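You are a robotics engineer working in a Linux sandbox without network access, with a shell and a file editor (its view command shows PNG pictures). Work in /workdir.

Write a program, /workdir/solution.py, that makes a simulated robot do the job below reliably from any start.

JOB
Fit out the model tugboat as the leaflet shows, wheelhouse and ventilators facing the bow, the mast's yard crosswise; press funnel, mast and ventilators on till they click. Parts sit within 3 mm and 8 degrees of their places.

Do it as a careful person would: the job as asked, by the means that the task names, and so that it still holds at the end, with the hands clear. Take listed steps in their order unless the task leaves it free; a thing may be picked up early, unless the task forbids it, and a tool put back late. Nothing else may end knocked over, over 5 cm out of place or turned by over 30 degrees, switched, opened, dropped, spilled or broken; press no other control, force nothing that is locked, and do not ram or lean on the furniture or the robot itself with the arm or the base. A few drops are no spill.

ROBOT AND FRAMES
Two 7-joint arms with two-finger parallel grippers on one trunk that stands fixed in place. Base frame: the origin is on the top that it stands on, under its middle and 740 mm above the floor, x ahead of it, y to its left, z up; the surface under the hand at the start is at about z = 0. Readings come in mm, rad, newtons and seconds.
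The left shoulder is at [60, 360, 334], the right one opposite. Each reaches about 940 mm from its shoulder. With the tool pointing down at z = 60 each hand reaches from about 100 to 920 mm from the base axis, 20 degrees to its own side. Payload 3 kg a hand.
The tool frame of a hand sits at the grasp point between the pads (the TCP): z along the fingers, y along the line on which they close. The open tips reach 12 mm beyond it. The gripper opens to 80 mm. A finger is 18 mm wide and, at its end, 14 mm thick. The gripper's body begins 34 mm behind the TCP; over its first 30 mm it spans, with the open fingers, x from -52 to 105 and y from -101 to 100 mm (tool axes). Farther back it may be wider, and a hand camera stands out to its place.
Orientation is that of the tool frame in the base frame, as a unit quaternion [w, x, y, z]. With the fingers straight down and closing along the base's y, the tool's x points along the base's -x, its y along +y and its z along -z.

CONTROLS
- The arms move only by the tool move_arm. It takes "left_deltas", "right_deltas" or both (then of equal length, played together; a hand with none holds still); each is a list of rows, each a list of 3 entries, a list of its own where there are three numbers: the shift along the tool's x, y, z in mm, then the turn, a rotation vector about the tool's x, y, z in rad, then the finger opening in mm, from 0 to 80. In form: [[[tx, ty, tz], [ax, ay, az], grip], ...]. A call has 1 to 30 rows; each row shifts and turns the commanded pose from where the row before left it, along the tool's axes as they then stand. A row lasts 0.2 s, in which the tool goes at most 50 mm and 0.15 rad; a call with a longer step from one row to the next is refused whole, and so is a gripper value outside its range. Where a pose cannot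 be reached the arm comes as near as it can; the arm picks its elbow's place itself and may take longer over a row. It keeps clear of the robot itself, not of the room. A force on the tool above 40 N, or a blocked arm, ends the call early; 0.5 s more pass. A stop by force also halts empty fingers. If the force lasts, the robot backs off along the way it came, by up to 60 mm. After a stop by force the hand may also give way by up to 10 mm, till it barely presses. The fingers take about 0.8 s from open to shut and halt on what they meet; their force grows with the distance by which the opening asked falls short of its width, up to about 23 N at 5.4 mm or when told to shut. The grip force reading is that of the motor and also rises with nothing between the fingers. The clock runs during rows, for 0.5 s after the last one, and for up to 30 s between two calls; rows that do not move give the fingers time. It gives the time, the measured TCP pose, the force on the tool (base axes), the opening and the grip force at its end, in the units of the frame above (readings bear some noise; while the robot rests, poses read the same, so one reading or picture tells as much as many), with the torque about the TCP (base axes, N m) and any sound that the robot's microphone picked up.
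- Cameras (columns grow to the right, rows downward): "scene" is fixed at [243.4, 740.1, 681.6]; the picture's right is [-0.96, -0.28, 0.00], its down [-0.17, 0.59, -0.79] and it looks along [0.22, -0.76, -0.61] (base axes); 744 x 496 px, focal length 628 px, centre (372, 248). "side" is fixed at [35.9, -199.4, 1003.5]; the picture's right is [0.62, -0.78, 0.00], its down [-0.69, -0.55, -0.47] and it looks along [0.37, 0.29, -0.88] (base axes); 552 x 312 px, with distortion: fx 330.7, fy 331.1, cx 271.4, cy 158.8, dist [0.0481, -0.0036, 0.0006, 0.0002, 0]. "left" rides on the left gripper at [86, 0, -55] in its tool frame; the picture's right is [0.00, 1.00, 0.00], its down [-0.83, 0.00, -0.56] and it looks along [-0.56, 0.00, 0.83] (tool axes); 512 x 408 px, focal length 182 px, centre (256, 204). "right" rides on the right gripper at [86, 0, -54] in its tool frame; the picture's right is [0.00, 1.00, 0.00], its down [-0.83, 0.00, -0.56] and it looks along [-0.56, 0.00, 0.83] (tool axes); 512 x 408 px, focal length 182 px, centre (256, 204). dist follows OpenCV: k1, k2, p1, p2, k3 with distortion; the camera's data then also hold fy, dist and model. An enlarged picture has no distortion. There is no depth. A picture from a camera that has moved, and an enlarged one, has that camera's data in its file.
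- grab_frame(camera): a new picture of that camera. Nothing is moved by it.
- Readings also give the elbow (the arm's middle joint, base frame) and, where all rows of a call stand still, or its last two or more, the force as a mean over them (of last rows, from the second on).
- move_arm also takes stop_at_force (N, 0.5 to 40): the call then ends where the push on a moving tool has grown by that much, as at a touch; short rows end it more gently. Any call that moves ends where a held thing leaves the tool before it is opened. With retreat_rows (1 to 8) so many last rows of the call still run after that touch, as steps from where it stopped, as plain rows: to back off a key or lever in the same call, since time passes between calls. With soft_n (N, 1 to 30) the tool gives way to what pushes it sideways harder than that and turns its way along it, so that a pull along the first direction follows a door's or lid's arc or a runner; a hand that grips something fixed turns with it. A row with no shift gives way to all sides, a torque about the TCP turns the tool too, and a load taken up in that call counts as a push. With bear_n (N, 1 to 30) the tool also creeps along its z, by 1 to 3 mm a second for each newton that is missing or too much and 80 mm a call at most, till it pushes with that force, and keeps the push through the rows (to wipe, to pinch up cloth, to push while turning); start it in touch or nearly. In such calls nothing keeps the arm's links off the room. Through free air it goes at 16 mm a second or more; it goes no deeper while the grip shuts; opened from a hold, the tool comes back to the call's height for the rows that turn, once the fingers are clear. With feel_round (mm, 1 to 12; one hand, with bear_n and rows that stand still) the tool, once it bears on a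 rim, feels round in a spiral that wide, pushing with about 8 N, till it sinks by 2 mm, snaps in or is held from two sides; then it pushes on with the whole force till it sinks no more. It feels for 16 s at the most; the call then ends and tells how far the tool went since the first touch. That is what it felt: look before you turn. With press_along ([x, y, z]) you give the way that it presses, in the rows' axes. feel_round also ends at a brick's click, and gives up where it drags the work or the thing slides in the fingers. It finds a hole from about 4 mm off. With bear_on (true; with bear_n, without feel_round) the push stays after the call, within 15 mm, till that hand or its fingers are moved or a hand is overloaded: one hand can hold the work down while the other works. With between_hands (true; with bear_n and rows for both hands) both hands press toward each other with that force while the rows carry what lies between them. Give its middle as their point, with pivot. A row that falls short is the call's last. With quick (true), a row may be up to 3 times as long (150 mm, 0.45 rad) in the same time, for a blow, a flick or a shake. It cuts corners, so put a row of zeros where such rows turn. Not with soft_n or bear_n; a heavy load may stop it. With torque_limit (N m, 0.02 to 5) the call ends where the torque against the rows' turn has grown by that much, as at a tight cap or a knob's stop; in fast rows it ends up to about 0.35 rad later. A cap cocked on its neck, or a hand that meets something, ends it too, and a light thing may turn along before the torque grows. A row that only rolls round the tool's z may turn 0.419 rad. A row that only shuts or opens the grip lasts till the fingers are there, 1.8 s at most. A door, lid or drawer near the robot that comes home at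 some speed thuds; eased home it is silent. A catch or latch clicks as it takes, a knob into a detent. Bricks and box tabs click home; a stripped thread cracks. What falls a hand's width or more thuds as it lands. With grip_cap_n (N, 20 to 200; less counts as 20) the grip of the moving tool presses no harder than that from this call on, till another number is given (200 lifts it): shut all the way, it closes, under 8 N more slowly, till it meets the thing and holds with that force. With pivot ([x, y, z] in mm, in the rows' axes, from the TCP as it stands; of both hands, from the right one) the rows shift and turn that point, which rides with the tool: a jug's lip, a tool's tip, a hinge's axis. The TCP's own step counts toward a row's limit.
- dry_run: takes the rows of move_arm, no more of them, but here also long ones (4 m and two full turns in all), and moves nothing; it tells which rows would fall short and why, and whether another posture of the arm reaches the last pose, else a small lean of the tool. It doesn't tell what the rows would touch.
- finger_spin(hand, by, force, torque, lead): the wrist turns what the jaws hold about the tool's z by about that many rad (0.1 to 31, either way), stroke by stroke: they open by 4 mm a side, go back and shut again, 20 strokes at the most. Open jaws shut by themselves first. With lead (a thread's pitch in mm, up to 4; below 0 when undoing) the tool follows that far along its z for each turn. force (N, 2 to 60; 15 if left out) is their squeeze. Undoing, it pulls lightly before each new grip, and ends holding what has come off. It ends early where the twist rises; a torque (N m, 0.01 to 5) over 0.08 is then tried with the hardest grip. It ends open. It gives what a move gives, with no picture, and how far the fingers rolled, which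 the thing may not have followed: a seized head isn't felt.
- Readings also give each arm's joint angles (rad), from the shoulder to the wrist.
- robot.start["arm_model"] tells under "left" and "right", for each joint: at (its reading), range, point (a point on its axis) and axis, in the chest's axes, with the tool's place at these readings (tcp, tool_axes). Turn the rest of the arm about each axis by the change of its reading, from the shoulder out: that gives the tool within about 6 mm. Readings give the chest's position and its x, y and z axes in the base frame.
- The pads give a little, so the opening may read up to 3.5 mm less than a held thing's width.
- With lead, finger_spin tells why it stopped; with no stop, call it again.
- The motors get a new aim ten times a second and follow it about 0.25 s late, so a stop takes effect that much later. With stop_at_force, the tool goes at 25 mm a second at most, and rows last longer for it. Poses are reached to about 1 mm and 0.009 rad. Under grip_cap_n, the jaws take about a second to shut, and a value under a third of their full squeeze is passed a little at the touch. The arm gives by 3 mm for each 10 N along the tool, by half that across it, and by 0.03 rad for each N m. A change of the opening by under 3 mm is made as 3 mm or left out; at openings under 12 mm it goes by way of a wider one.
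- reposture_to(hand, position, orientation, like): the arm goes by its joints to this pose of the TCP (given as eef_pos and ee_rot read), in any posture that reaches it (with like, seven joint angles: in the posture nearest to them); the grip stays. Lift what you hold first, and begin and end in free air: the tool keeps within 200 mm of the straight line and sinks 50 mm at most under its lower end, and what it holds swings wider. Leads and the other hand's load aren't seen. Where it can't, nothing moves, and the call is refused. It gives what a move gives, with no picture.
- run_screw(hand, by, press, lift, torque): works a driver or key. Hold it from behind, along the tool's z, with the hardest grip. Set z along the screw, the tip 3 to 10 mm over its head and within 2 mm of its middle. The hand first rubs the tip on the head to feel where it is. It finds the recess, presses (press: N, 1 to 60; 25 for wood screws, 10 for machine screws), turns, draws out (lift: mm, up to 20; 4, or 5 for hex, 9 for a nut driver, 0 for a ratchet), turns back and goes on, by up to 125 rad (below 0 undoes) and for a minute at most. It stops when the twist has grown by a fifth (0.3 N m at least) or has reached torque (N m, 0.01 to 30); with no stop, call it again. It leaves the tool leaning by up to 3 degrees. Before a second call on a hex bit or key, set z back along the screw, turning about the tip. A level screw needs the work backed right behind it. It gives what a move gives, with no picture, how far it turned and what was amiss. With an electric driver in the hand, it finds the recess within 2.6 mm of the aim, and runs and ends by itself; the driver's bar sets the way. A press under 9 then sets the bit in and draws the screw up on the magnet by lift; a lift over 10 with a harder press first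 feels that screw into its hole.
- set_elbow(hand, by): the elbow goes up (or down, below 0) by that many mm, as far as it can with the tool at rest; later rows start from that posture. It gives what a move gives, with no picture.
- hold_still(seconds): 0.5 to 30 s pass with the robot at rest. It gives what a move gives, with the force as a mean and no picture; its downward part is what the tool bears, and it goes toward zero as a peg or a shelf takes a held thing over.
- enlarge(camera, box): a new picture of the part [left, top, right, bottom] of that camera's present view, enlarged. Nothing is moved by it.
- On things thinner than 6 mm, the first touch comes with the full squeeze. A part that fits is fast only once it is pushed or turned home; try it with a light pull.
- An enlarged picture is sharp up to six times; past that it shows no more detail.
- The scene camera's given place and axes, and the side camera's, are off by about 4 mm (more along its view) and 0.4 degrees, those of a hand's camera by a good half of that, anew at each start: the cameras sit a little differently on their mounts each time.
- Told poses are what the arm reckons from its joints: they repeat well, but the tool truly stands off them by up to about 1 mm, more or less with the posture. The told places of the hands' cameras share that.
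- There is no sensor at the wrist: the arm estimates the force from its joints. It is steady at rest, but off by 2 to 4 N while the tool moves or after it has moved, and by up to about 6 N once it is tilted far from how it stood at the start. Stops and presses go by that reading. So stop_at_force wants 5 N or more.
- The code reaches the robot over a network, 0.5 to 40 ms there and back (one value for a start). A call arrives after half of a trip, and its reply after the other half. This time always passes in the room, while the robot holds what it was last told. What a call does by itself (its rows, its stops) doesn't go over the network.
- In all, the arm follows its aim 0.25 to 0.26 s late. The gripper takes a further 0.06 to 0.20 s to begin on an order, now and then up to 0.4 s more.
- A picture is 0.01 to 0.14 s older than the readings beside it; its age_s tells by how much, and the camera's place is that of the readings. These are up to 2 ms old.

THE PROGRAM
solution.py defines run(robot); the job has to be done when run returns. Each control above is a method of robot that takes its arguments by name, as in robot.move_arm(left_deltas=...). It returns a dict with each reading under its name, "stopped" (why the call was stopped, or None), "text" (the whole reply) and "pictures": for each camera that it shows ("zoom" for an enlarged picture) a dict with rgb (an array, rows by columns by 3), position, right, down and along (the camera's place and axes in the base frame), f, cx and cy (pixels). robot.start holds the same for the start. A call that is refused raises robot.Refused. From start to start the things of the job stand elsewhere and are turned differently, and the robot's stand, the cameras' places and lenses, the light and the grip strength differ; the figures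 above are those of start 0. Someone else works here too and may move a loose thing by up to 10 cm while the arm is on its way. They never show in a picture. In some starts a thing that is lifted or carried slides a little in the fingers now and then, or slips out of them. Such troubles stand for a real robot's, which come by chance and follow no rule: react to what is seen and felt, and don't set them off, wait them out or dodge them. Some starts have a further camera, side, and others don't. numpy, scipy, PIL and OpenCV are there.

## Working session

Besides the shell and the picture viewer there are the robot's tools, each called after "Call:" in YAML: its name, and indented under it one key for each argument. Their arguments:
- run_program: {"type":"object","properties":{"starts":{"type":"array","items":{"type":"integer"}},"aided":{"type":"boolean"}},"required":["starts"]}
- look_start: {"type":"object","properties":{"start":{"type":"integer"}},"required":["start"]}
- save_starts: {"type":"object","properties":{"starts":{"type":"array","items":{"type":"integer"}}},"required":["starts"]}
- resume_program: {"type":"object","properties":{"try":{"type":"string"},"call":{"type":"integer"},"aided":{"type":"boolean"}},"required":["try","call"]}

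Start 0 reads:
time: 0.0
left_eef_pos: [645.3, 251.0, 331.4]
left_ee_rot: [-0.001, 0.0, 1.0, 0.0]
left_wrist_force: [0.0, 0.0, 0.0]
left_moment: [0.0, 0.0, 0.0]
left_finger_gap: 80.2
left_grip_force: 0.0
left_joint angles: [0.112, 0.145, 0.077, 1.887, -0.012, 1.112, 0.194]
left_elbow: [185.1, 340.1, 634.9]
right_eef_pos: [531.3, -149.0, 292.7]
right_ee_rot: [-0.001, 0.001, 1.0, -0.001]
right_wrist_force: [0.0, 0.0, 0.0]
right_moment: [0.0, 0.0, 0.0]
right_finger_gap: 80.2
right_grip_force: 0.0
right_joint angles: [0.323, -0.047, 0.098, 2.232, 0.005, 0.96, 0.417]
right_elbow: [121.1, -331.0, 654.1]
chest position: [0.2, -0.1, 334.0]
chest axes: [[1.0, 0.0004, 0.0], [-0.0004, 1.0, 0.0], [0.0, 0.0, 1.0]]
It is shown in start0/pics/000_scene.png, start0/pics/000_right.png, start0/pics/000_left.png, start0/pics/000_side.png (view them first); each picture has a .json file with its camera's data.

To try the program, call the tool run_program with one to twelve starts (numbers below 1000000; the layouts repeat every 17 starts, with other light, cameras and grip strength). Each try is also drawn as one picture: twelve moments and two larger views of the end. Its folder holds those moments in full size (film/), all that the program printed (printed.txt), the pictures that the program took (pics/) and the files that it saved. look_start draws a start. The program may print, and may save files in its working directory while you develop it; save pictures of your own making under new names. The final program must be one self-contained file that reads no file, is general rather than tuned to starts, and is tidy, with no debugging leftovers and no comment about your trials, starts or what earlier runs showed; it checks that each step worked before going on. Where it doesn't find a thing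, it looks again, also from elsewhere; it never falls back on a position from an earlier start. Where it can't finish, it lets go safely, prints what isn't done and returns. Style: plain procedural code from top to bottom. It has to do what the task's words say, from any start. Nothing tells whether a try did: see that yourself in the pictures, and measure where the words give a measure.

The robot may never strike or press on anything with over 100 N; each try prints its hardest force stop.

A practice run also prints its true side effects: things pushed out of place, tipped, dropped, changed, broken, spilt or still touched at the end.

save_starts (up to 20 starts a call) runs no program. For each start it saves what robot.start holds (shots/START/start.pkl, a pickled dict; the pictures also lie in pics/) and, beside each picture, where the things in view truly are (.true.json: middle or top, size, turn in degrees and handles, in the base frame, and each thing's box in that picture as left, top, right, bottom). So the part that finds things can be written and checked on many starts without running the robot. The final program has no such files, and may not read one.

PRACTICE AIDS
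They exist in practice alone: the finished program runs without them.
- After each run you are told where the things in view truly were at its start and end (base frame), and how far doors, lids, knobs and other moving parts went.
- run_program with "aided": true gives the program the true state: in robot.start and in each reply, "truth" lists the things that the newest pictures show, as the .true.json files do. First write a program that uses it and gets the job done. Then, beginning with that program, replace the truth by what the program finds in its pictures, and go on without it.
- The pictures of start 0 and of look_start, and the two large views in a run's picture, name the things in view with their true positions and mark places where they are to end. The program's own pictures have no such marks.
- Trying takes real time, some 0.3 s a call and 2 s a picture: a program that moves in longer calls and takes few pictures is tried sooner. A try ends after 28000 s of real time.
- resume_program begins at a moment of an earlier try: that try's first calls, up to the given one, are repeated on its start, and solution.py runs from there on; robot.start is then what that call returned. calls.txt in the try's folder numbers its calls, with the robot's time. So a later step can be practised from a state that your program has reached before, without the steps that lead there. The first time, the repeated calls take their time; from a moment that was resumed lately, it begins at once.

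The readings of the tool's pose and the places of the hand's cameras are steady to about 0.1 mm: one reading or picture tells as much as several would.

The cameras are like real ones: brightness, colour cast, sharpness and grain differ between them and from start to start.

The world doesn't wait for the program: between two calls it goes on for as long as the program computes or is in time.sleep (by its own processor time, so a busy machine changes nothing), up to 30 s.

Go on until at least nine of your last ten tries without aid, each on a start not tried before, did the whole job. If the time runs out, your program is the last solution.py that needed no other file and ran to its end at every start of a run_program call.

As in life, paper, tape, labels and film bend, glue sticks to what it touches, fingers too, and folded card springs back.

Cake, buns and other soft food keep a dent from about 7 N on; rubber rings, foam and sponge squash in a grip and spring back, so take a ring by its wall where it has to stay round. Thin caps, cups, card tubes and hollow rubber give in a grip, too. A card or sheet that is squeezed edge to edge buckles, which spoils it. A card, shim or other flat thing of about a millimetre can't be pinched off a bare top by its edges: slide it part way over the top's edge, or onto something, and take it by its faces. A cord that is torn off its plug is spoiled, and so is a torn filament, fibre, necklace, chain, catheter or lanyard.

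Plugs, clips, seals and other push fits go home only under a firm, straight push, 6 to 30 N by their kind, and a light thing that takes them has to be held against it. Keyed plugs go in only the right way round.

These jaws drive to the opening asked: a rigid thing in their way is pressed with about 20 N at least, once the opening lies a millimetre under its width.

```bash
cd /workdir; ls -laR . | head -50; cat start0/pics/*.json; nproc; free -g; python3 -c "import cv2,scipy,numpy;print(cv2.__version__,scipy.__version__,numpy.__version__)"
```

```text
.:
total 16
drwxr-xr-x  4 agent agent 4096 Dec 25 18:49 .
drwxr-xr-x 22 root  root  4096 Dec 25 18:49 ..
drwxr-xr-x  2 agent agent 4096 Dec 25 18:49 pics
drwxr-xr-x  3 agent agent 4096 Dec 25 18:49 start0

./pics:
total 8
drwxr-xr-x 2 agent agent 4096 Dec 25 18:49 .
drwxr-xr-x 4 agent agent 4096 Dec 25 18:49 ..

./start0:
total 12
drwxr-xr-x 3 agent agent 4096 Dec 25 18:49 .
drwxr-xr-x 4 agent agent 4096 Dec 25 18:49 ..
drwxr-xr-x 2 agent agent 4096 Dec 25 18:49 pics

./start0/pics:
total 1492
drwxr-xr-x 2 agent agent   4096 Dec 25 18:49 .
drwxr-xr-x 3 agent agent   4096 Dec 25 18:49 ..
-rw-r--r-- 1 agent agent    192 Jan  1  1970 000_left.json
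-rw-r--r-- 1 agent agent 309270 Jan  1  1970 000_left.png
-rw-r--r-- 1 agent agent    193 Jan  1  1970 000_right.json
-rw-r--r-- 1 agent agent 294082 Jan  1  1970 000_right.png
-rw-r--r-- 1 agent agent    194 Jan  1  1970 000_scene.json
-rw-r--r-- 1 agent agent 621947 Jan  1  1970 000_scene.png
-rw-r--r-- 1 agent agent    274 Jan  1  1970 000_side.json
-rw-r--r-- 1 agent agent 270883 Jan  1  1970 000_side.png
{"position": [558.6, 252.0, 385.9], "right": [0.0004, 1.0, 0.0013], "down": [0.8269, -0.0011, 0.5623], "along": [0.5623, 0.0008, -0.8269], "f": 181.7, "cx": 256.0, "cy": 204.0, "age_s": 0.025}{"position": [446.7, -149.7, 348.0], "right": [0.0021, 1.0, 0.0003], "down": [0.8276, -0.0019, 0.5614], "along": [0.5614, -0.001, -0.8276], "f": 181.7, "cx": 256.0, "cy": 204.0, "age_s": 0.027}{"position": [243.4, 740.1, 681.6], "right": [-0.9611, -0.2761, 0.0], "down": [-0.1687, 0.5871, -0.7917], "along": [0.2186, -0.761, -0.6109], "f": 628.4, "cx": 372.0, "cy": 248.0, "age_s": 0.03}{"position": [35.9, -199.4, 1003.5], "right": [0.6206, -0.7841, 0.0], "down": [-0.6901, -0.5462, -0.4748], "along": [0.3723, 0.2947, -0.8801], "f": 330.7, "cx": 271.4, "cy": 158.8, "fy": 331.1, "dist": [0.0481, -0.0036, 0.0006, 0.0002, 0], "model": "radial", "age_s": 0.024}2
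               total        used        free      shared  buff/cache   available
Mem:               3           0           3           0           0           3
Swap:              0           0           0
4.12.0 1.16.1 2.3.5
```

View /workdir/start0/pics/000_scene.png

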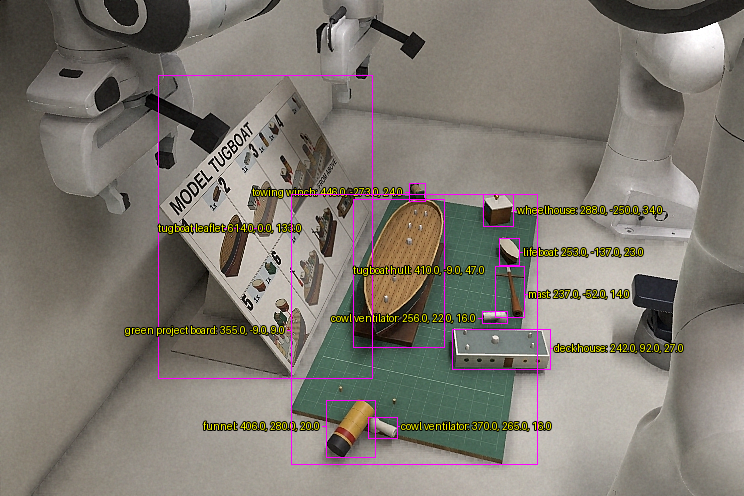

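View /workdir/start0/pics/000_right.png

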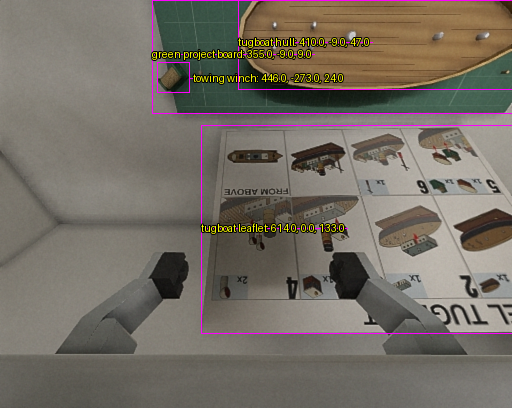

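View /workdir/start0/pics/000_left.png

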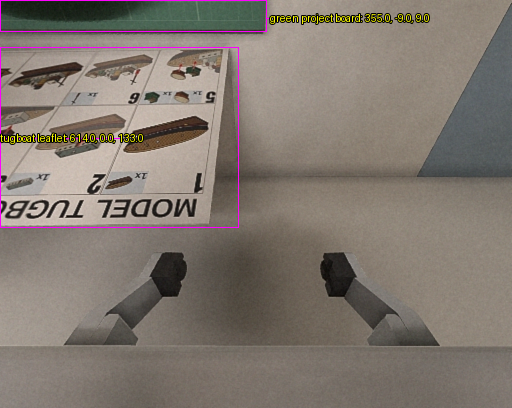

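View /workdir/start0/pics/000_side.png

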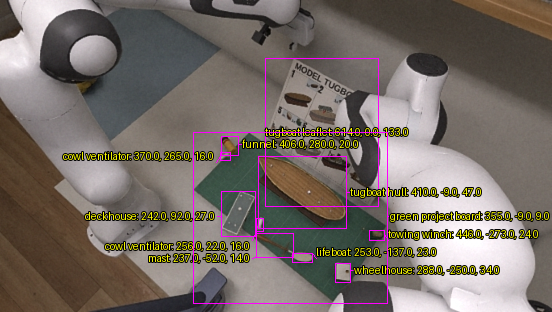

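Call:
save_starts:
  starts: [0,1,2,3,4,5,6,7,8,9,10,11,12,13,14,15,16]

```text
shots/0: start.pkl, pics/000_scene.true.json, pics/000_right.true.json, pics/000_left.true.json, pics/000_side.true.json
shots/1: start.pkl, pics/000_scene.true.json, pics/000_right.true.json, pics/000_left.true.json, pics/000_side.true.json
shots/2: start.pkl, pics/000_scene.true.json, pics/000_right.true.json, pics/000_left.true.json, pics/000_side.true.json
shots/3: start.pkl, pics/000_scene.true.json, pics/000_right.true.json, pics/000_left.true.json, pics/000_side.true.json
shots/4: start.pkl, pics/000_scene.true.json, pics/000_right.true.json, pics/000_left.true.json, pics/000_side.true.json
shots/5: start.pkl, pics/000_scene.true.json, pics/000_right.true.json, pics/000_left.true.json, pics/000_side.true.json
shots/6: start.pkl, pics/000_scene.true.json, pics/000_right.true.json, pics/000_left.true.json, pics/000_side.true.json
shots/7: start.pkl, pics/000_scene.true.json, pics/000_right.true.json, pics/000_left.true.json, pics/000_side.true.json
shots/8: start.pkl, pics/000_scene.true.json, pics/000_right.true.json, pics/000_left.true.json, pics/000_side.true.json
shots/9: start.pkl, pics/000_scene.true.json, pics/000_right.true.json, pics/000_left.true.json, pics/000_side.true.json
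shots/10: start.pkl, pics/000_scene.true.json, pics/000_right.true.json, pics/000_left.true.json, pics/000_side.true.json
shots/11: start.pkl, pics/000_scene.true.json, pics/000_right.true.json, pics/000_left.true.json, pics/000_side.true.json
shots/12: start.pkl, pics/000_scene.true.json, pics/000_right.true.json, pics/000_left.true.json, pics/000_side.true.json
shots/13: start.pkl, pics/000_scene.true.json, pics/000_right.true.json, pics/000_left.true.json, pics/000_side.true.json
shots/14: start.pkl, pics/000_scene.true.json, pics/000_right.true.json, pics/000_left.true.json, pics/000_side.true.json
shots/15: start.pkl, pics/000_scene.true.json, pics/000_right.true.json, pics/000_left.true.json, pics/000_side.true.json
shots/16: start.pkl, pics/000_scene.true.json, pics/000_right.true.json, pics/000_left.true.json, pics/000_side.true.json
```

Call:
look_start:
  start: 1

```text
time: 0.0
left_eef_pos: [545.5, 368.1, 344.3]
left_ee_rot: [0.0, -0.001, 1.0, 0.0]
left_wrist_force: [0.0, 0.0, 0.0]
left_moment: [0.0, 0.0, 0.0]
left_finger_gap: 80.1
left_grip_force: 0.1
left_joint angles: [-0.028, -0.194, 0.012, 2.257, 0.003, 1.079, -0.017]
left_elbow: [80.1, 360.1, 659.9]
right_eef_pos: [556.5, -58.7, 334.6]
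right_ee_rot: [0.0, -0.001, 1.0, 0.0]
right_wrist_force: [0.0, 0.0, 0.0]
right_moment: [0.0, 0.0, 0.0]
right_finger_gap: 80.1
right_grip_force: 0.1
right_joint angles: [0.461, 0.096, 0.087, 1.941, -0.009, 1.105, 0.552]
right_elbow: [158.0, -304.0, 641.1]
chest position: [-0.1, -0.1, 334.0]
chest axes: [[1.0, 0.0004, 0.0], [-0.0004, 1.0, 0.0], [0.0, 0.0, 1.0]]
pictures: runs/002_start1/pics/000_scene.png, runs/002_start1/pics/000_right.png, runs/002_start1/pics/000_left.png, runs/002_start1/pics/000_side.png
```

```bash
cd /workdir; ls -R shots/0 runs; cat shots/0/pics/000_scene.true.json; echo; cat shots/1/pics/000_scene.true.json; python3 -c "
import pickle
d=pickle.load(open('shots/0/start.pkl','rb'))
for k,v in d.items():
    if k!='pictures': print(k,':',v)
print({k:{a:(b if a!='rgb' else b.shape) for a,b in v.items()} for k,v in d['pictures'].items()})
"
```

```text
runs:
002_start1

runs/002_start1:
pics

runs/002_start1/pics:
000_left.json
000_left.png
000_right.json
000_right.png
000_scene.json
000_scene.png
000_side.json
000_side.png

shots/0:
pics
start.pkl

shots/0/pics:
000_left.json
000_left.png
000_left.true.json
000_right.json
000_right.png
000_right.true.json
000_scene.json
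000_scene.png
000_scene.true.json
000_side.json
000_side.png
000_side.true.json
{"time_s": 0.0, "things": [{"name": "deckhouse", "centre": [242.0, 92.0, 27.0], "size": [130.0, 52.0, 35.0], "yaw": 15.0, "tilt": 0, "foot_top_z": [9.0, 44.0], "box": [452, 329, 550, 369]}, {"name": "wheelhouse", "centre": [288.0, -250.0, 34.0], "size": [37.0, 43.0, 49.0], "yaw": 122.0, "tilt": 0, "foot_top_z": [9.0, 58.0], "box": [483, 194, 513, 226]}, {"name": "towing winch", "centre": [446.0, -273.0, 24.0], "size": [22.0, 34.0, 30.0], "yaw": 34.0, "tilt": 0, "foot_top_z": [9.0, 39.0], "box": [409, 183, 425, 201]}, {"name": "lifeboat", "centre": [253.0, -137.0, 23.0], "size": [24.0, 60.0, 27.0], "yaw": -148.0, "tilt": 0, "foot_top_z": [9.0, 36.0], "box": [499, 238, 519, 265]}, {"name": "funnel", "centre": [406.0, 280.0, 20.0], "size": [28.0, 28.0, 68.0], "yaw": 168.0, "tilt": 101, "foot_top_z": [-5.0, 45.0], "box": [326, 400, 375, 457]}, {"name": "cowl ventilator", "centre": [370.0, 265.0, 16.0], "size": [15.0, 18.0, 38.0], "yaw": 126.0, "tilt": 90, "foot_top_z": [9.0, 24.0], "box": [368, 417, 397, 438]}, {"name": "cowl ventilator", "centre": [256.0, 22.0, 16.0], "size": [15.0, 18.0, 38.0], "yaw": 22.0, "tilt": 90, "foot_top_z": [9.0, 24.0], "box": [482, 311, 507, 323]}, {"name": "mast", "centre": [237.0, -52.0, 14.0], "size": [15.0, 48.0, 120.0], "yaw": -133.0, "tilt": 93, "foot_top_z": [2.0, 26.0], "box": [495, 266, 524, 317]}, {"name": "tugboat leaflet", "centre": [614.0, 0.0, 133.0], "size": [420.0, 193.0, 265.0], "yaw": -89.0, "tilt": 0, "foot_top_z": [0.0, 265.0], "box": [158, 75, 372, 378]}, {"name": "tugboat hull", "centre": [410.0, -9.0, 47.0], "size": [322.0, 97.0, 75.0], "yaw": -90.0, "tilt": 0, "foot_top_z": [9.0, 84.0], "box": [353, 199, 444, 347]}, {"name": "green project board",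 "centre": [355.0, -9.0, 9.0], "size": [550.0, 280.0, 17.0], "yaw": -90.0, "tilt": 0, "foot_top_z": [0.0, 17.0], "box": [291, 194, 537, 464]}]}
{"time_s": 0.0, "things": [{"name": "deckhouse", "centre": [307.0, 91.0, 27.0], "size": [130.0, 52.0, 35.0], "yaw": -91.0, "tilt": 0, "foot_top_z": [9.0, 44.0], "box": [409, 285, 472, 362]}, {"name": "wheelhouse", "centre": [198.0, 46.0, 30.0], "size": [37.0, 43.0, 49.0], "yaw": 132.0, "tilt": 14, "foot_top_z": [0.0, 61.0], "box": [498, 303, 540, 340]}, {"name": "towing winch", "centre": [508.0, -227.0, 20.0], "size": [22.0, 34.0, 30.0], "yaw": 76.0, "tilt": 19, "foot_top_z": [0.0, 41.0], "box": [391, 179, 413, 197]}, {"name": "lifeboat", "centre": [258.0, -167.0, 23.0], "size": [24.0, 60.0, 27.0], "yaw": 30.0, "tilt": 0, "foot_top_z": [9.0, 36.0], "box": [509, 221, 526, 247]}, {"name": "funnel", "centre": [334.0, 312.0, 23.0], "size": [28.0, 28.0, 68.0], "yaw": -35.0, "tilt": 91, "foot_top_z": [6.0, 40.0], "box": [335, 407, 391, 448]}, {"name": "cowl ventilator", "centre": [302.0, 215.0, 16.0], "size": [15.0, 18.0, 38.0], "yaw": -140.0, "tilt": 90, "foot_top_z": [9.0, 24.0], "box": [401, 376, 429, 394]}, {"name": "cowl ventilator", "centre": [437.0, 305.0, 16.0], "size": [15.0, 18.0, 38.0], "yaw": -165.0, "tilt": 90, "foot_top_z": [9.0, 24.0], "box": [284, 392, 312, 406]}, {"name": "mast", "centre": [395.0, -195.0, 14.0], "size": [15.0, 48.0, 120.0], "yaw": 30.0, "tilt": 93, "foot_top_z": [2.0, 26.0], "box": [441, 193, 465, 227]}, {"name": "tugboat leaflet", "centre": [619.0, 54.0, 133.0], "size": [420.0, 193.0, 265.0], "yaw": -87.0, "tilt": 0, "foot_top_z": [0.0, 265.0], "box": [144, 70, 375, 364]}, {"name": "tugboat hull", "centre": [410.0, 41.0, 47.0], "size": [322.0, 97.0, 75.0], "yaw": -90.0, "tilt": 0, "foot_top_z": [9.0,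 84.0], "box": [334, 201, 444, 347]}, {"name": "green project board", "centre": [355.0, 41.0, 9.0], "size": [550.0, 280.0, 17.0], "yaw": -90.0, "tilt": 0, "foot_top_z": [0.0, 17.0], "box": [259, 193, 547, 474]}]}stopped : None
text : time: 0.0
left_eef_pos: [645.3, 251.0, 331.4]
left_ee_rot: [-0.001, 0.0, 1.0, 0.0]
left_wrist_force: [0.0, 0.0, 0.0]
left_moment: [0.0, 0.0, 0.0]
left_finger_gap: 80.2
left_grip_force: 0.0
left_joint angles: [0.112, 0.145, 0.077, 1.887, -0.012, 1.112, 0.194]
left_elbow: [185.1, 340.1, 634.9]
right_eef_pos: [531.3, -149.0, 292.7]
right_ee_rot: [-0.001, 0.001, 1.0, -0.001]
right_wrist_force: [0.0, 0.0, 0.0]
right_moment: [0.0, 0.0, 0.0]
right_finger_gap: 80.2
right_grip_force: 0.0
right_joint angles: [0.323, -0.047, 0.098, 2.232, 0.005, 0.96, 0.417]
right_elbow: [121.1, -331.0, 654.1]
chest position: [0.2, -0.1, 334.0]
chest axes: [[1.0, 0.0004, 0.0], [-0.0004, 1.0, 0.0], [0.0, 0.0, 1.0]]
time : 0.0
left_eef_pos : [645.3, 251.0, 331.4]
left_ee_rot : [-0.001, 0.0, 1.0, 0.0]
left_wrist_force : [0.0, 0.0, 0.0]
left_moment : [0.0, 0.0, 0.0]
left_finger_gap : 80.2
left_grip_force : 0.0
left_joint angles : [0.112, 0.145, 0.077, 1.887, -0.012, 1.112, 0.194]
left_elbow : [185.1, 340.1, 634.9]
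right_eef_pos : [531.3, -149.0, 292.7]
right_ee_rot : [-0.001, 0.001, 1.0, -0.001]
right_wrist_force : [0.0, 0.0, 0.0]
right_moment : [0.0, 0.0, 0.0]
right_finger_gap : 80.2
right_grip_force : 0.0
right_joint angles : [0.323, -0.047, 0.098, 2.232, 0.005, 0.96, 0.417]
right_elbow : [121.1, -331.0, 654.1]
chest position : [0.2, -0.1, 334.0]
chest axes : [[1.0, 0.0004, 0.0], [-0.0004, 1.0, 0.0], [0.0, 0.0, 1.0]]
arm_model : {'left': {'at': [0.11135, 0.14434, 0.07679, 1.88705, -0.01222, 1.1116, 0.19303], 'range': [[-2.86234, 2.86234], [-1.72788, 1.72788], [-2.86234, 2.86234], [0.10472, 3.03687], [-2.86234, 2.86234], [-0.57596, 3.12414], [-3.64774, 2.07694]], 'point': [[60.0, 360.0, 0.0], [60.0, 360.0, 0.0], [105.2, 354.9, 312.8], [185.4, 339.6, 300.9], [559.2, 267.6, 204.3], [559.2, 267.6, 204.3], [645.5, 250.7, 97.2]], 'axis': [[0.0, 0.0, -1.0], [0.1112, 0.9938, 0.0], [-0.1429, 0.016, -0.9896], [0.1864, 0.9824, -0.011], [-0.8794, 0.1718, 0.444], [0.1917, 0.9815, -0.0001], [0.0009, -0.0001, 1.0]], 'slides': [False, False, False, False, False, False, False], 'tcp': [645.4, 250.8, -2.8], 'tool_axes': [[-1.0, -0.0002, 0.0009], [-0.0002, 1.0, 0.0001], [-0.0009, 0.0001, -1.0]]}, 'right': {'at': [0.32236, -0.048, 0.09704, 2.23193, 0.00576, 0.95976, 0.41748], 'range': [[-2.86234, 2.86234], [-1.72788, 1.72788], [-2.86234, 2.86234], [0.10472, 3.03687], [-2.86234, 2.86234], [-0.57596, 3.12414], [-3.64774, 2.07694]], 'point': [[60.0, -360.0, 0.0], [60.0, -360.0, 0.0], [45.6, -364.8, 315.7], [120.9, -331.2, 319.6], [451.4, -184.7, 166.0], [451.4, -184.7, 166.0], [531.6, -149.3, 58.8]], 'axis': [[0.0, 0.0, 1.0], [-0.3167, 0.9485, 0.0], [-0.0454, -0.0152, 0.9989], [-0.4071, 0.9134, -0.0046], [0.748, 0.3304, -0.5756], [-0.4041, 0.9147, 0.0001], [-0.0021, -0.0009, -1.0]], 'slides': [False,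 False, False, False, False, False, False], 'tcp': [531.4, -149.3, -41.2], 'tool_axes': [[-1.0, 0.0015, 0.0021], [0.0015, 1.0, -0.0009], [-0.0021, -0.0009, -1.0]]}}
{'scene': {'position': array([243.4, 740.1, 681.6]), 'right': array([-0.9611, -0.2761,  0.    ]), 'down': array([-0.1687,  0.5871, -0.7917]), 'along': array([ 0.2186, -0.761 , -0.6109]), 'f': 628.4, 'cx': 372.0, 'cy': 248.0, 'age_s': 0.03, 'rgb': (496, 744, 3)}, 'right': {'position': array([ 446.7, -149.7,  348. ]), 'right': array([2.1e-03, 1.0e+00, 3.0e-04]), 'down': array([ 0.8276, -0.0019,  0.5614]), 'along': array([ 0.5614, -0.001 , -0.8276]), 'f': 181.7, 'cx': 256.0, 'cy': 204.0, 'age_s': 0.027, 'rgb': (408, 512, 3)}, 'left': {'position': array([558.6, 252. , 385.9]), 'right': array([4.0e-04, 1.0e+00, 1.3e-03]), 'down': array([ 0.8269, -0.0011,  0.5623]), 'along': array([ 5.623e-01,  8.000e-04, -8.269e-01]), 'f': 181.7, 'cx': 256.0, 'cy': 204.0, 'age_s': 0.025, 'rgb': (408, 512, 3)}, 'side': {'position': array([  35.9, -199.4, 1003.5]), 'right': array([ 0.6206, -0.7841,  0.    ]), 'down': array([-0.6901, -0.5462, -0.4748]), 'along': array([ 0.3723,  0.2947, -0.8801]), 'f': 330.7, 'cx': 271.4, 'cy': 158.8, 'fy': 331.1, 'dist': array([ 0.0481, -0.0036,  0.0006,  0.0002,  0.    ]), 'model': 'radial', 'age_s': 0.024, 'rgb': (312, 552, 3)}}
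```

View /workdir/runs/002_start1/pics/000_scene.png

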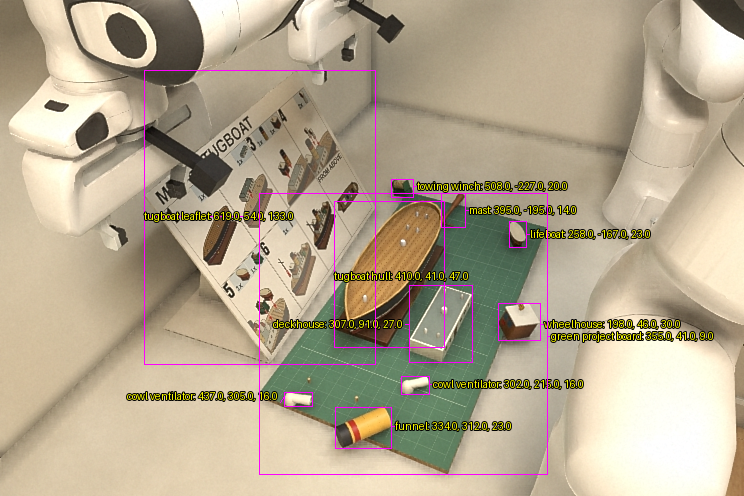

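```bash
cd /workdir; cat > /tmp/a.py <<'E'
import json,glob,pickle,numpy as np,cv2
for s in range(17):
    T={}
    for f in sorted(glob.glob(f'shots/{s}/pics/*.true.json')):
        for t in json.load(open(f))['things']:
            T[(t['name'],tuple(t['centre']))]=t
    d=pickle.load(open(f'shots/{s}/start.pkl','rb'))
    print('start',s,list(d['pictures']),d['left_eef_pos'],d['right_eef_pos'],d['pictures']['scene']['position'],d['pictures']['scene']['f'],d['pictures']['scene']['rgb'].shape,d['pictures']['left']['f'],d['pictures']['left']['rgb'].shape, d['chest position'])
    for k in sorted(T):
        t=T[k];print('   ',t['name'][:14].ljust(14),[int(x) for x in t['centre']],[int(x) for x in t['size']],int(t['yaw']),t['tilt'],[int(x) for x in t['foot_top_z']])
E
python3 /tmp/a.py
python3 - <<'E'
import cv2,numpy as np
for k in range(2):
    ims=[cv2.imread(f'/workdir/shots/{s}/pics/000_scene.png') for s in range(k*9,min(17,k*9+9))]
    ims=[cv2.resize(i,(660,440)) for i in ims]
    while len(ims)<9: ims.append(np.zeros_like(ims[0]))
    cv2.imwrite(f'/tmp/m{k}.png',np.vstack([np.hstack(ims[i*3:i*3+3]) for i in range(3)]))
E
```

```text
start 0 ['scene', 'right', 'left', 'side'] [645.3, 251.0, 331.4] [531.3, -149.0, 292.7] [243.4 740.1 681.6] 628.4 (496, 744, 3) 181.7 (408, 512, 3) [0.2, -0.1, 334.0]
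    cowl ventilato [256, 22, 16] [15, 18, 38] 22 90 [9, 24]
    cowl ventilato [370, 265, 16] [15, 18, 38] 126 90 [9, 24]
    deckhouse      [242, 92, 27] [130, 52, 35] 15 0 [9, 44]
    funnel         [406, 280, 20] [28, 28, 68] 168 101 [-5, 45]
    green project  [355, -9, 9] [550, 280, 17] -90 0 [0, 17]
    lifeboat       [253, -137, 23] [24, 60, 27] -148 0 [9, 36]
    mast           [237, -52, 14] [15, 48, 120] -133 93 [2, 26]
    towing winch   [446, -273, 24] [22, 34, 30] 34 0 [9, 39]
    tugboat hull   [410, -9, 47] [322, 97, 75] -90 0 [9, 84]
    tugboat leafle [614, 0, 133] [420, 193, 265] -89 0 [0, 265]
    wheelhouse     [288, -250, 34] [37, 43, 49] 122 0 [9, 58]
start 1 ['scene', 'right', 'left', 'side'] [545.5, 368.1, 344.3] [556.5, -58.7, 334.6] [127.1 737.3 707.9] 609.2 (496, 744, 3) 181.7 (408, 512, 3) [-0.1, -0.1, 334.0]
    cowl ventilato [302, 215, 16] [15, 18, 38] -140 90 [9, 24]
    cowl ventilato [437, 305, 16] [15, 18, 38] -165 90 [9, 24]
    deckhouse      [307, 91, 27] [130, 52, 35] -91 0 [9, 44]
    funnel         [334, 312, 23] [28, 28, 68] -35 91 [6, 40]
    green project  [355, 41, 9] [550, 280, 17] -90 0 [0, 17]
    lifeboat       [258, -167, 23] [24, 60, 27] 30 0 [9, 36]
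    mast           [395, -195, 14] [15, 48, 120] 30 93 [2, 26]
    towing winch   [508, -227, 20] [22, 34, 30] 76 19 [0, 41]
    tugboat hull   [410, 41, 47] [322, 97, 75] -90 0 [9, 84]
    tugboat leafle [619, 54, 133] [420, 193, 265] -87 0 [0, 265]
    wheelhouse     [198, 46, 30] [37, 43, 49] 132 14 [0, 61]
start 2 ['scene', 'right', 'left', 'side'] [503.5, 197.9, 310.2] [584.0, -224.0, 383.9] [289.6 578.4 761.7] 567.1 (496, 744, 3) 181.7 (408, 512, 3) [-0.0, 0.1, 334.1]
    cowl ventilato [277, -14, 16] [15, 18, 38] -129 90 [9, 24]
    cowl ventilato [286, 47, 16] [15, 18, 38] 0 90 [9, 24]
    deckhouse      [203, 52, 27] [130, 52, 35] 106 0 [9, 44]
    funnel         [287, 195, 23] [28, 28, 68] 24 90 [9, 37]
    green project  [305, -59, 9] [550, 280, 17] -90 0 [0, 17]
    lifeboat       [226, -304, 23] [24, 60, 27] -44 0 [9, 36]
    mast           [287, -308, 14] [15, 48, 120] -96 93 [2, 27]
    towing winch   [276, -129, 24] [22, 34, 30] 75 0 [9, 39]
    tugboat hull   [360, -59, 47] [322, 97, 75] -90 0 [9, 84]
    tugboat leafle [560, -102, 133] [420, 193, 265] -91 0 [0, 265]
    wheelhouse     [230, -229, 34] [37, 43, 49] -162 0 [9, 58]
start 3 ['scene', 'right', 'left', 'side'] [546.3, 336.7, 387.3] [557.3, -120.9, 352.7] [ 50.9 742.1 725.8] 656.0 (496, 744, 3) 181.7 (408, 512, 3) [0.0, -0.1, 334.1]
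    cowl ventilato [174, 138, 7] [15, 18, 38] 2 88 [-5, 19]
    cowl ventilato [285, 97, 16] [15, 18, 38] -151 90 [9, 24]
    deckhouse      [205, 221, 25] [130, 52, 35] -108 10 [0, 50]
    funnel         [330, 175, 23] [28, 28, 68] -84 90 [6, 39]
    green project  [355, -9, 9] [550, 280, 17] -90 0 [0, 17]
    lifeboat       [306, -39, 23] [24, 60, 27] 47 0 [9, 36]
    mast           [233, -232, 14] [15, 48, 120] 118 93 [2, 26]
    towing winch   [286, -212, 24] [22, 34, 30] 138 0 [9, 39]
    tugboat hull   [410, -9, 47] [322, 97, 75] -90 0 [9, 84]
    tugboat leafle [615, -29, 133] [420, 193, 265] -89 0 [0, 265]
    wheelhouse     [229, -58, 34] [37, 43, 49] -39 0 [9, 58]
start 4 ['scene', 'right', 'left', 'side'] [491.9, 263.6, 283.8] [640.6, -185.2, 356.0] [ 492.4 -503.4  886. ] 681.4 (496, 744, 3) 181.7 (408, 512, 3) [0.1, -0.1, 334.0]
    cowl ventilato [220, -80, 16] [15, 18, 38] -11 90 [9, 24]
    cowl ventilato [224, 211, 16] [15, 18, 38] -67 90 [9, 24]
    deckhouse      [418, 221, 26] [130, 52, 35] -110 7 [0, 52]
    funnel         [156, -22, 14] [28, 28, 68] 2 90 [-5, 33]
    green project  [355, -59, 9] [550, 280, 17] -90 0 [0, 17]
    lifeboat       [284, -291, 23] [24, 60, 27] -97 0 [9, 36]
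    mast           [258, -186, 14] [15, 48, 120] -97 93 [2, 26]
    towing winch   [332, -181, 24] [22, 34, 30] -16 0 [9, 39]
    tugboat hull   [410, -59, 47] [322, 97, 75] -90 0 [9, 84]
    tugboat leafle [627, -29, 133] [420, 193, 265] -91 0 [0, 265]
    wheelhouse     [484, -292, 34] [37, 43, 49] -16 0 [9, 58]
start 5 ['scene', 'right', 'left', 'side'] [640.9, 232.9, 325.9] [541.3, -251.2, 335.3] [-104.9  324.9  973.2] 539.1 (496, 744, 3) 181.7 (408, 512, 3) [0.2, 0.0, 334.1]
    cowl ventilato [335, 104, 16] [15, 18, 38] -116 90 [9, 24]
    cowl ventilato [385, 109, 16] [15, 18, 38] 122 82 [6, 26]
    deckhouse      [162, 124, 25] [130, 52, 35] 24 18 [0, 49]
    funnel         [440, 61, 23] [28, 28, 68] -160 91 [6, 40]
    green project  [305, -159, 9] [550, 280, 17] -90 0 [0, 17]
    lifeboat       [283, -421, 23] [24, 60, 27] 88 0 [9, 36]
    mast           [243, -378, 14] [15, 48, 120] 31 93 [2, 26]
    towing winch   [253, -113, 24] [22, 34, 30] -65 0 [9, 39]
    tugboat hull   [360, -159, 47] [322, 97, 75] -90 0 [9, 84]
    tugboat leafle [575, -159, 133] [420, 193, 265] -90 0 [0, 265]
    wheelhouse     [179, -144, 34] [37, 43, 49] 95 0 [9, 58]
start 6 ['scene', 'right', 'left', 'side'] [548.6, 391.9, 282.0] [479.3, -77.0, 352.0] [-96.5   1.  891.8] 360.0 (496, 744, 3) 181.7 (408, 512, 3) [-0.2, -0.1, 334.0]
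    cowl ventilato [279, 276, 12] [15, 18, 38] 90 70 [-5, 28]
    cowl ventilato [517, 293, 7] [15, 18, 38] -113 88 [-5, 19]
    deckhouse      [247, 72, 27] [130, 52, 35] -179 0 [9, 44]
    funnel         [314, 173, 23] [28, 28, 68] -52 90 [9, 37]
    green project  [355, -9, 9] [550, 280, 17] -90 0 [0, 17]
    lifeboat       [197, -171, 10] [24, 60, 27] 172 81 [-4, 24]
    mast           [474, -268, 13] [15, 48, 120] -97 94 [-3, 30]
    towing winch   [243, -233, 24] [22, 34, 30] 111 0 [9, 39]
    tugboat hull   [410, -9, 47] [322, 97, 75] -90 0 [9, 84]
    tugboat leafle [624, 6, 133] [420, 193, 265] -91 0 [0, 265]
    wheelhouse     [312, -71, 34] [37, 43, 49] 83 0 [9, 58]
start 7 ['scene', 'right', 'left', 'side'] [594.7, 211.2, 376.1] [482.2, -193.9, 376.7] [266.9 688.3 698.9] 592.8 (496, 744, 3) 181.7 (408, 512, 3) [-0.1, 0.0, 333.9]
    cowl ventilato [233, 122, 16] [15, 18, 38] 172 90 [9, 24]
    cowl ventilato [264, 86, 16] [15, 18, 38] -71 90 [9, 24]
    deckhouse      [205, -16, 25] [130, 52, 35] 164 7 [0, 51]
    funnel         [512, 241, 14] [28, 28, 68] -107 90 [-5, 33]
    green project  [355, -109, 9] [550, 280, 17] -90 0 [0, 17]
    lifeboat       [369, -399, 18] [24, 60, 27] 36 18 [-4, 41]
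    mast           [328, -280, 14] [15, 48, 120] -51 93 [2, 26]
    towing winch   [204, -228, 21] [22, 34, 30] 131 20 [0, 42]
    tugboat hull   [410, -109, 47] [322, 97, 75] -90 0 [9, 84]
    tugboat leafle [614, -97, 133] [420, 193, 265] -89 0 [0, 265]
    wheelhouse     [475, -397, 31] [37, 43, 49] -55 17 [0, 62]
start 8 ['scene', 'right', 'left', 'side'] [537.9, 339.9, 315.2] [612.4, -151.4, 369.7] [174.2 708.  744.3] 649.7 (496, 744, 3) 181.7 (408, 512, 3) [-0.0, -0.0, 333.9]
    cowl ventilato [169, 153, 16] [15, 18, 38] -125 90 [9, 24]
    cowl ventilato [221, 221, 13] [15, 18, 38] 101 108 [-1, 28]
    deckhouse      [179, -20, 27] [130, 52, 35] -115 0 [9, 44]
    funnel         [322, 188, 23] [28, 28, 68] -80 90 [9, 37]
    lifeboat       [186, -191, 23] [24, 60, 27] 173 0 [9, 36]
    mast           [394, -326, 14] [15, 48, 120] -91 93 [-2, 30]
    towing winch   [247, -209, 24] [22, 34, 30] -128 0 [9, 39]
    tugboat hull   [360, -59, 47] [322, 97, 75] -90 0 [9, 84]
    tugboat leafle [569, -41, 133] [420, 193, 265] -87 0 [0, 265]
    wheelhouse     [197, -307, 34] [37, 43, 49] 167 0 [9, 58]
start 9 ['scene', 'right', 'left', 'side'] [474.2, 448.8, 316.6] [567.7, 27.7, 337.3] [158.6 748.  796.4] 665.4 (496, 744, 3) 181.7 (408, 512, 3) [0.0, 0.0, 333.8]
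    cowl ventilato [154, 203, 12] [15, 18, 38] 180 69 [-4, 27]
    cowl ventilato [277, -11, 16] [15, 18, 38] 129 90 [9, 24]
    deckhouse      [175, 59, 27] [130, 52, 35] 141 0 [9, 44]
    funnel         [177, 256, 23] [28, 28, 68] -76 90 [9, 37]
    green project  [305, -9, 9] [550, 280, 17] -90 0 [0, 17]
    lifeboat       [181, -170, 23] [24, 60, 27] 99 0 [9, 36]
    mast           [250, -195, 14] [15, 48, 120] -70 93 [2, 26]
    towing winch   [273, 36, 24] [22, 34, 30] 20 0 [9, 39]
    tugboat hull   [360, -9, 47] [322, 97, 75] -90 0 [9, 84]
    tugboat leafle [569, -37, 133] [420, 193, 265] -93 0 [0, 265]
    wheelhouse     [262, 171, 34] [37, 43, 49] -50 0 [9, 58]
start 10 ['scene', 'right', 'left', 'side'] [467.2, 301.6, 304.7] [634.9, -112.1, 377.0] [ 33.8 705.2 623.7] 631.2 (496, 744, 3) 181.7 (408, 512, 3) [0.1, -0.2, 334.0]
    cowl ventilato [303, 256, 16] [15, 18, 38] 123 90 [9, 24]
    cowl ventilato [473, 242, 16] [15, 18, 38] -5 90 [9, 24]
    deckhouse      [258, 117, 27] [130, 52, 35] -51 0 [9, 44]
    funnel         [407, 220, 23] [28, 28, 68] -66 90 [9, 37]
    green project  [355, -9, 9] [550, 280, 17] -90 0 [0, 17]
    lifeboat       [256, -188, 23] [24, 60, 27] -97 0 [9, 36]
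    mast           [210, -99, 11] [15, 48, 120] 177 87 [-9, 30]
    towing winch   [534, -255, 11] [22, 34, 30] 23 96 [-2, 23]
    tugboat hull   [410, -9, 47] [322, 97, 75] -90 0 [9, 84]
    tugboat leafle [619, 33, 133] [420, 193, 265] -87 0 [0, 265]
    wheelhouse     [298, -89, 34] [37, 43, 49] 109 0 [9, 58]
start 11 ['scene', 'right', 'left', 'side'] [531.8, 272.7, 361.4] [625.3, -196.4, 324.0] [324.5 552.1 880.1] 590.2 (496, 744, 3) 181.7 (408, 512, 3) [0.0, 0.0, 334.0]
    cowl ventilato [200, 193, 11] [15, 18, 38] -180 72 [-2, 25]
    cowl ventilato [460, 273, 12] [15, 18, 38] 117 107 [0, 25]
    deckhouse      [245, 50, 27] [130, 52, 35] 162 0 [9, 44]
    funnel         [254, 158, 23] [28, 28, 68] -80 90 [9, 37]
    lifeboat       [287, -125, 23] [24, 60, 27] 109 0 [9, 36]
    mast           [201, -154, 10] [15, 48, 120] -168 87 [-9, 28]
    towing winch   [239, -239, 24] [22, 34, 30] -39 0 [9, 39]
    tugboat hull   [410, -9, 47] [322, 97, 75] -90 0 [9, 84]
    tugboat leafle [615, -15, 133] [420, 193, 265] -89 0 [0, 265]
    wheelhouse     [328, 217, 34] [37, 43, 49] 94 0 [9, 58]
start 12 ['scene', 'right', 'left', 'side'] [512.2, 313.4, 309.8] [576.9, -121.7, 292.9] [-97.6 -15.  892.5] 304.6 (496, 744, 3) 181.7 (408, 512, 3) [0.2, 0.1, 334.0]
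    cowl ventilato [235, 260, 16] [15, 18, 38] 142 90 [9, 24]
    cowl ventilato [269, 286, 7] [15, 18, 38] 101 90 [-4, 18]
    deckhouse      [130, 84, 27] [130, 52, 35] -129 0 [9, 44]
    funnel         [224, 212, 23] [28, 28, 68] -81 90 [9, 37]
    green project  [255, -9, 9] [550, 280, 17] -90 0 [0, 17]
    lifeboat       [193, -184, 23] [24, 60, 27] 16 0 [9, 36]
    mast           [117, -172, 12] [15, 48, 120] -116 85 [-5, 30]
    towing winch   [244, -276, 24] [22, 34, 30] 98 0 [9, 39]
    tugboat hull   [310, -9, 47] [322, 97, 75] -90 0 [9, 84]
    tugboat leafle [519, 10, 133] [420, 193, 265] -87 0 [0, 265]
    wheelhouse     [99, -65, 30] [37, 43, 49] -128 14 [0, 61]
start 13 ['scene', 'right', 'left', 'side'] [405.2, 469.6, 387.7] [484.0, 33.8, 363.0] [ -47.2  970.1 1040. ] 681.4 (496, 744, 3) 181.7 (408, 512, 3) [0.0, 0.0, 334.1]
    cowl ventilato [205, 77, 11] [15, 18, 38] 119 102 [0, 22]
    cowl ventilato [221, 255, 16] [15, 18, 38] 113 90 [9, 24]
    deckhouse      [373, 248, 27] [130, 52, 35] 156 0 [9, 44]
    funnel         [264, 259, 23] [28, 28, 68] -118 91 [6, 40]
    green project  [355, -9, 9] [550, 280, 17] -90 0 [0, 17]
    lifeboat       [261, -250, 23] [24, 60, 27] 172 0 [9, 36]
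    mast           [209, -177, 11] [15, 48, 120] 175 98 [-9, 32]
    towing winch   [328, -102, 24] [22, 34, 30] 97 0 [9, 39]
    tugboat hull   [410, -9, 47] [322, 97, 75] -90 0 [9, 84]
    tugboat leafle [619, -16, 133] [420, 193, 265] -91 0 [0, 265]
    wheelhouse     [315, -258, 34] [37, 43, 49] -27 0 [9, 58]
start 14 ['scene', 'right', 'left', 'side'] [483.8, 284.9, 310.2] [603.4, -205.2, 283.4] [206.  681.4 691. ] 605.1 (496, 744, 3) 181.7 (408, 512, 3) [0.1, -0.1, 334.1]
    cowl ventilato [297, 234, 7] [15, 18, 38] 51 90 [0, 15]
    cowl ventilato [429, 161, 16] [15, 18, 38] 76 90 [9, 24]
    deckhouse      [232, 69, 27] [130, 52, 35] 116 0 [9, 44]
    funnel         [379, 198, 23] [28, 28, 68] -135 90 [9, 37]
    green project  [305, -59, 9] [550, 280, 17] -90 0 [0, 17]
    lifeboat       [185, -220, 23] [24, 60, 27] 36 0 [9, 36]
    mast           [449, -318, 12] [15, 48, 120] -43 85 [-9, 33]
    towing winch   [258, -200, 24] [22, 34, 30] -156 0 [9, 39]
    tugboat hull   [360, -59, 47] [322, 97, 75] -90 0 [9, 84]
    tugboat leafle [575, -59, 133] [420, 193, 265] -90 0 [0, 265]
    wheelhouse     [196, -65, 34] [37, 43, 49] -121 0 [9, 58]
start 15 ['scene', 'right', 'left', 'side'] [561.4, 397.0, 281.4] [479.4, -75.5, 374.9] [-101.8  -10.5  888.1] 340.9 (496, 744, 3) 181.7 (408, 512, 3) [0.0, 0.1, 334.0]
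    cowl ventilato [209, 182, 16] [15, 18, 38] -55 90 [9, 24]
    cowl ventilato [235, 134, 16] [15, 18, 38] 130 90 [9, 24]
    deckhouse      [219, 68, 27] [130, 52, 35] 9 0 [9, 44]
    funnel         [377, 225, 23] [28, 28, 68] -11 90 [7, 39]
    green project  [305, -9, 9] [550, 280, 17] -90 0 [0, 17]
    lifeboat       [224, -116, 23] [24, 60, 27] 98 0 [9, 36]
    mast           [359, -242, 14] [15, 48, 120] 34 93 [2, 26]
    towing winch   [152, -169, 21] [22, 34, 30] 123 18 [0, 41]
    tugboat hull   [360, -9, 47] [322, 97, 75] -90 0 [9, 84]
    tugboat leafle [569, 55, 133] [420, 193, 265] -90 0 [0, 265]
    wheelhouse     [265, -39, 34] [37, 43, 49] -89 0 [9, 58]
start 16 ['scene', 'right', 'left', 'side'] [439.9, 507.5, 339.3] [485.5, 17.4, 326.8] [-98.1   7.6 887. ] 328.1 (496, 744, 3) 181.7 (408, 512, 3) [0.0, -0.0, 334.0]
    cowl ventilato [303, 262, 16] [15, 18, 38] 21 90 [9, 24]
    cowl ventilato [404, 284, 16] [15, 18, 38] 22 90 [9, 24]
    deckhouse      [209, 145, 26] [130, 52, 35] 132 8 [0, 52]
    funnel         [258, 294, 23] [28, 28, 68] -32 90 [6, 40]
    green project  [355, 41, 9] [550, 280, 17] -90 0 [0, 17]
    lifeboat       [304, -188, 23] [24, 60, 27] 177 0 [9, 36]
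    mast           [475, -239, 12] [15, 48, 120] -158 97 [-9, 32]
    towing winch   [179, 55, 11] [22, 34, 30] -24 96 [-2, 23]
    tugboat hull   [410, 41, 47] [322, 97, 75] -90 0 [9, 84]
    tugboat leafle [630, 71, 133] [420, 193, 265] -89 0 [0, 265]
    wheelhouse     [412, -184, 34] [37, 43, 49] 32 0 [9, 58]
```

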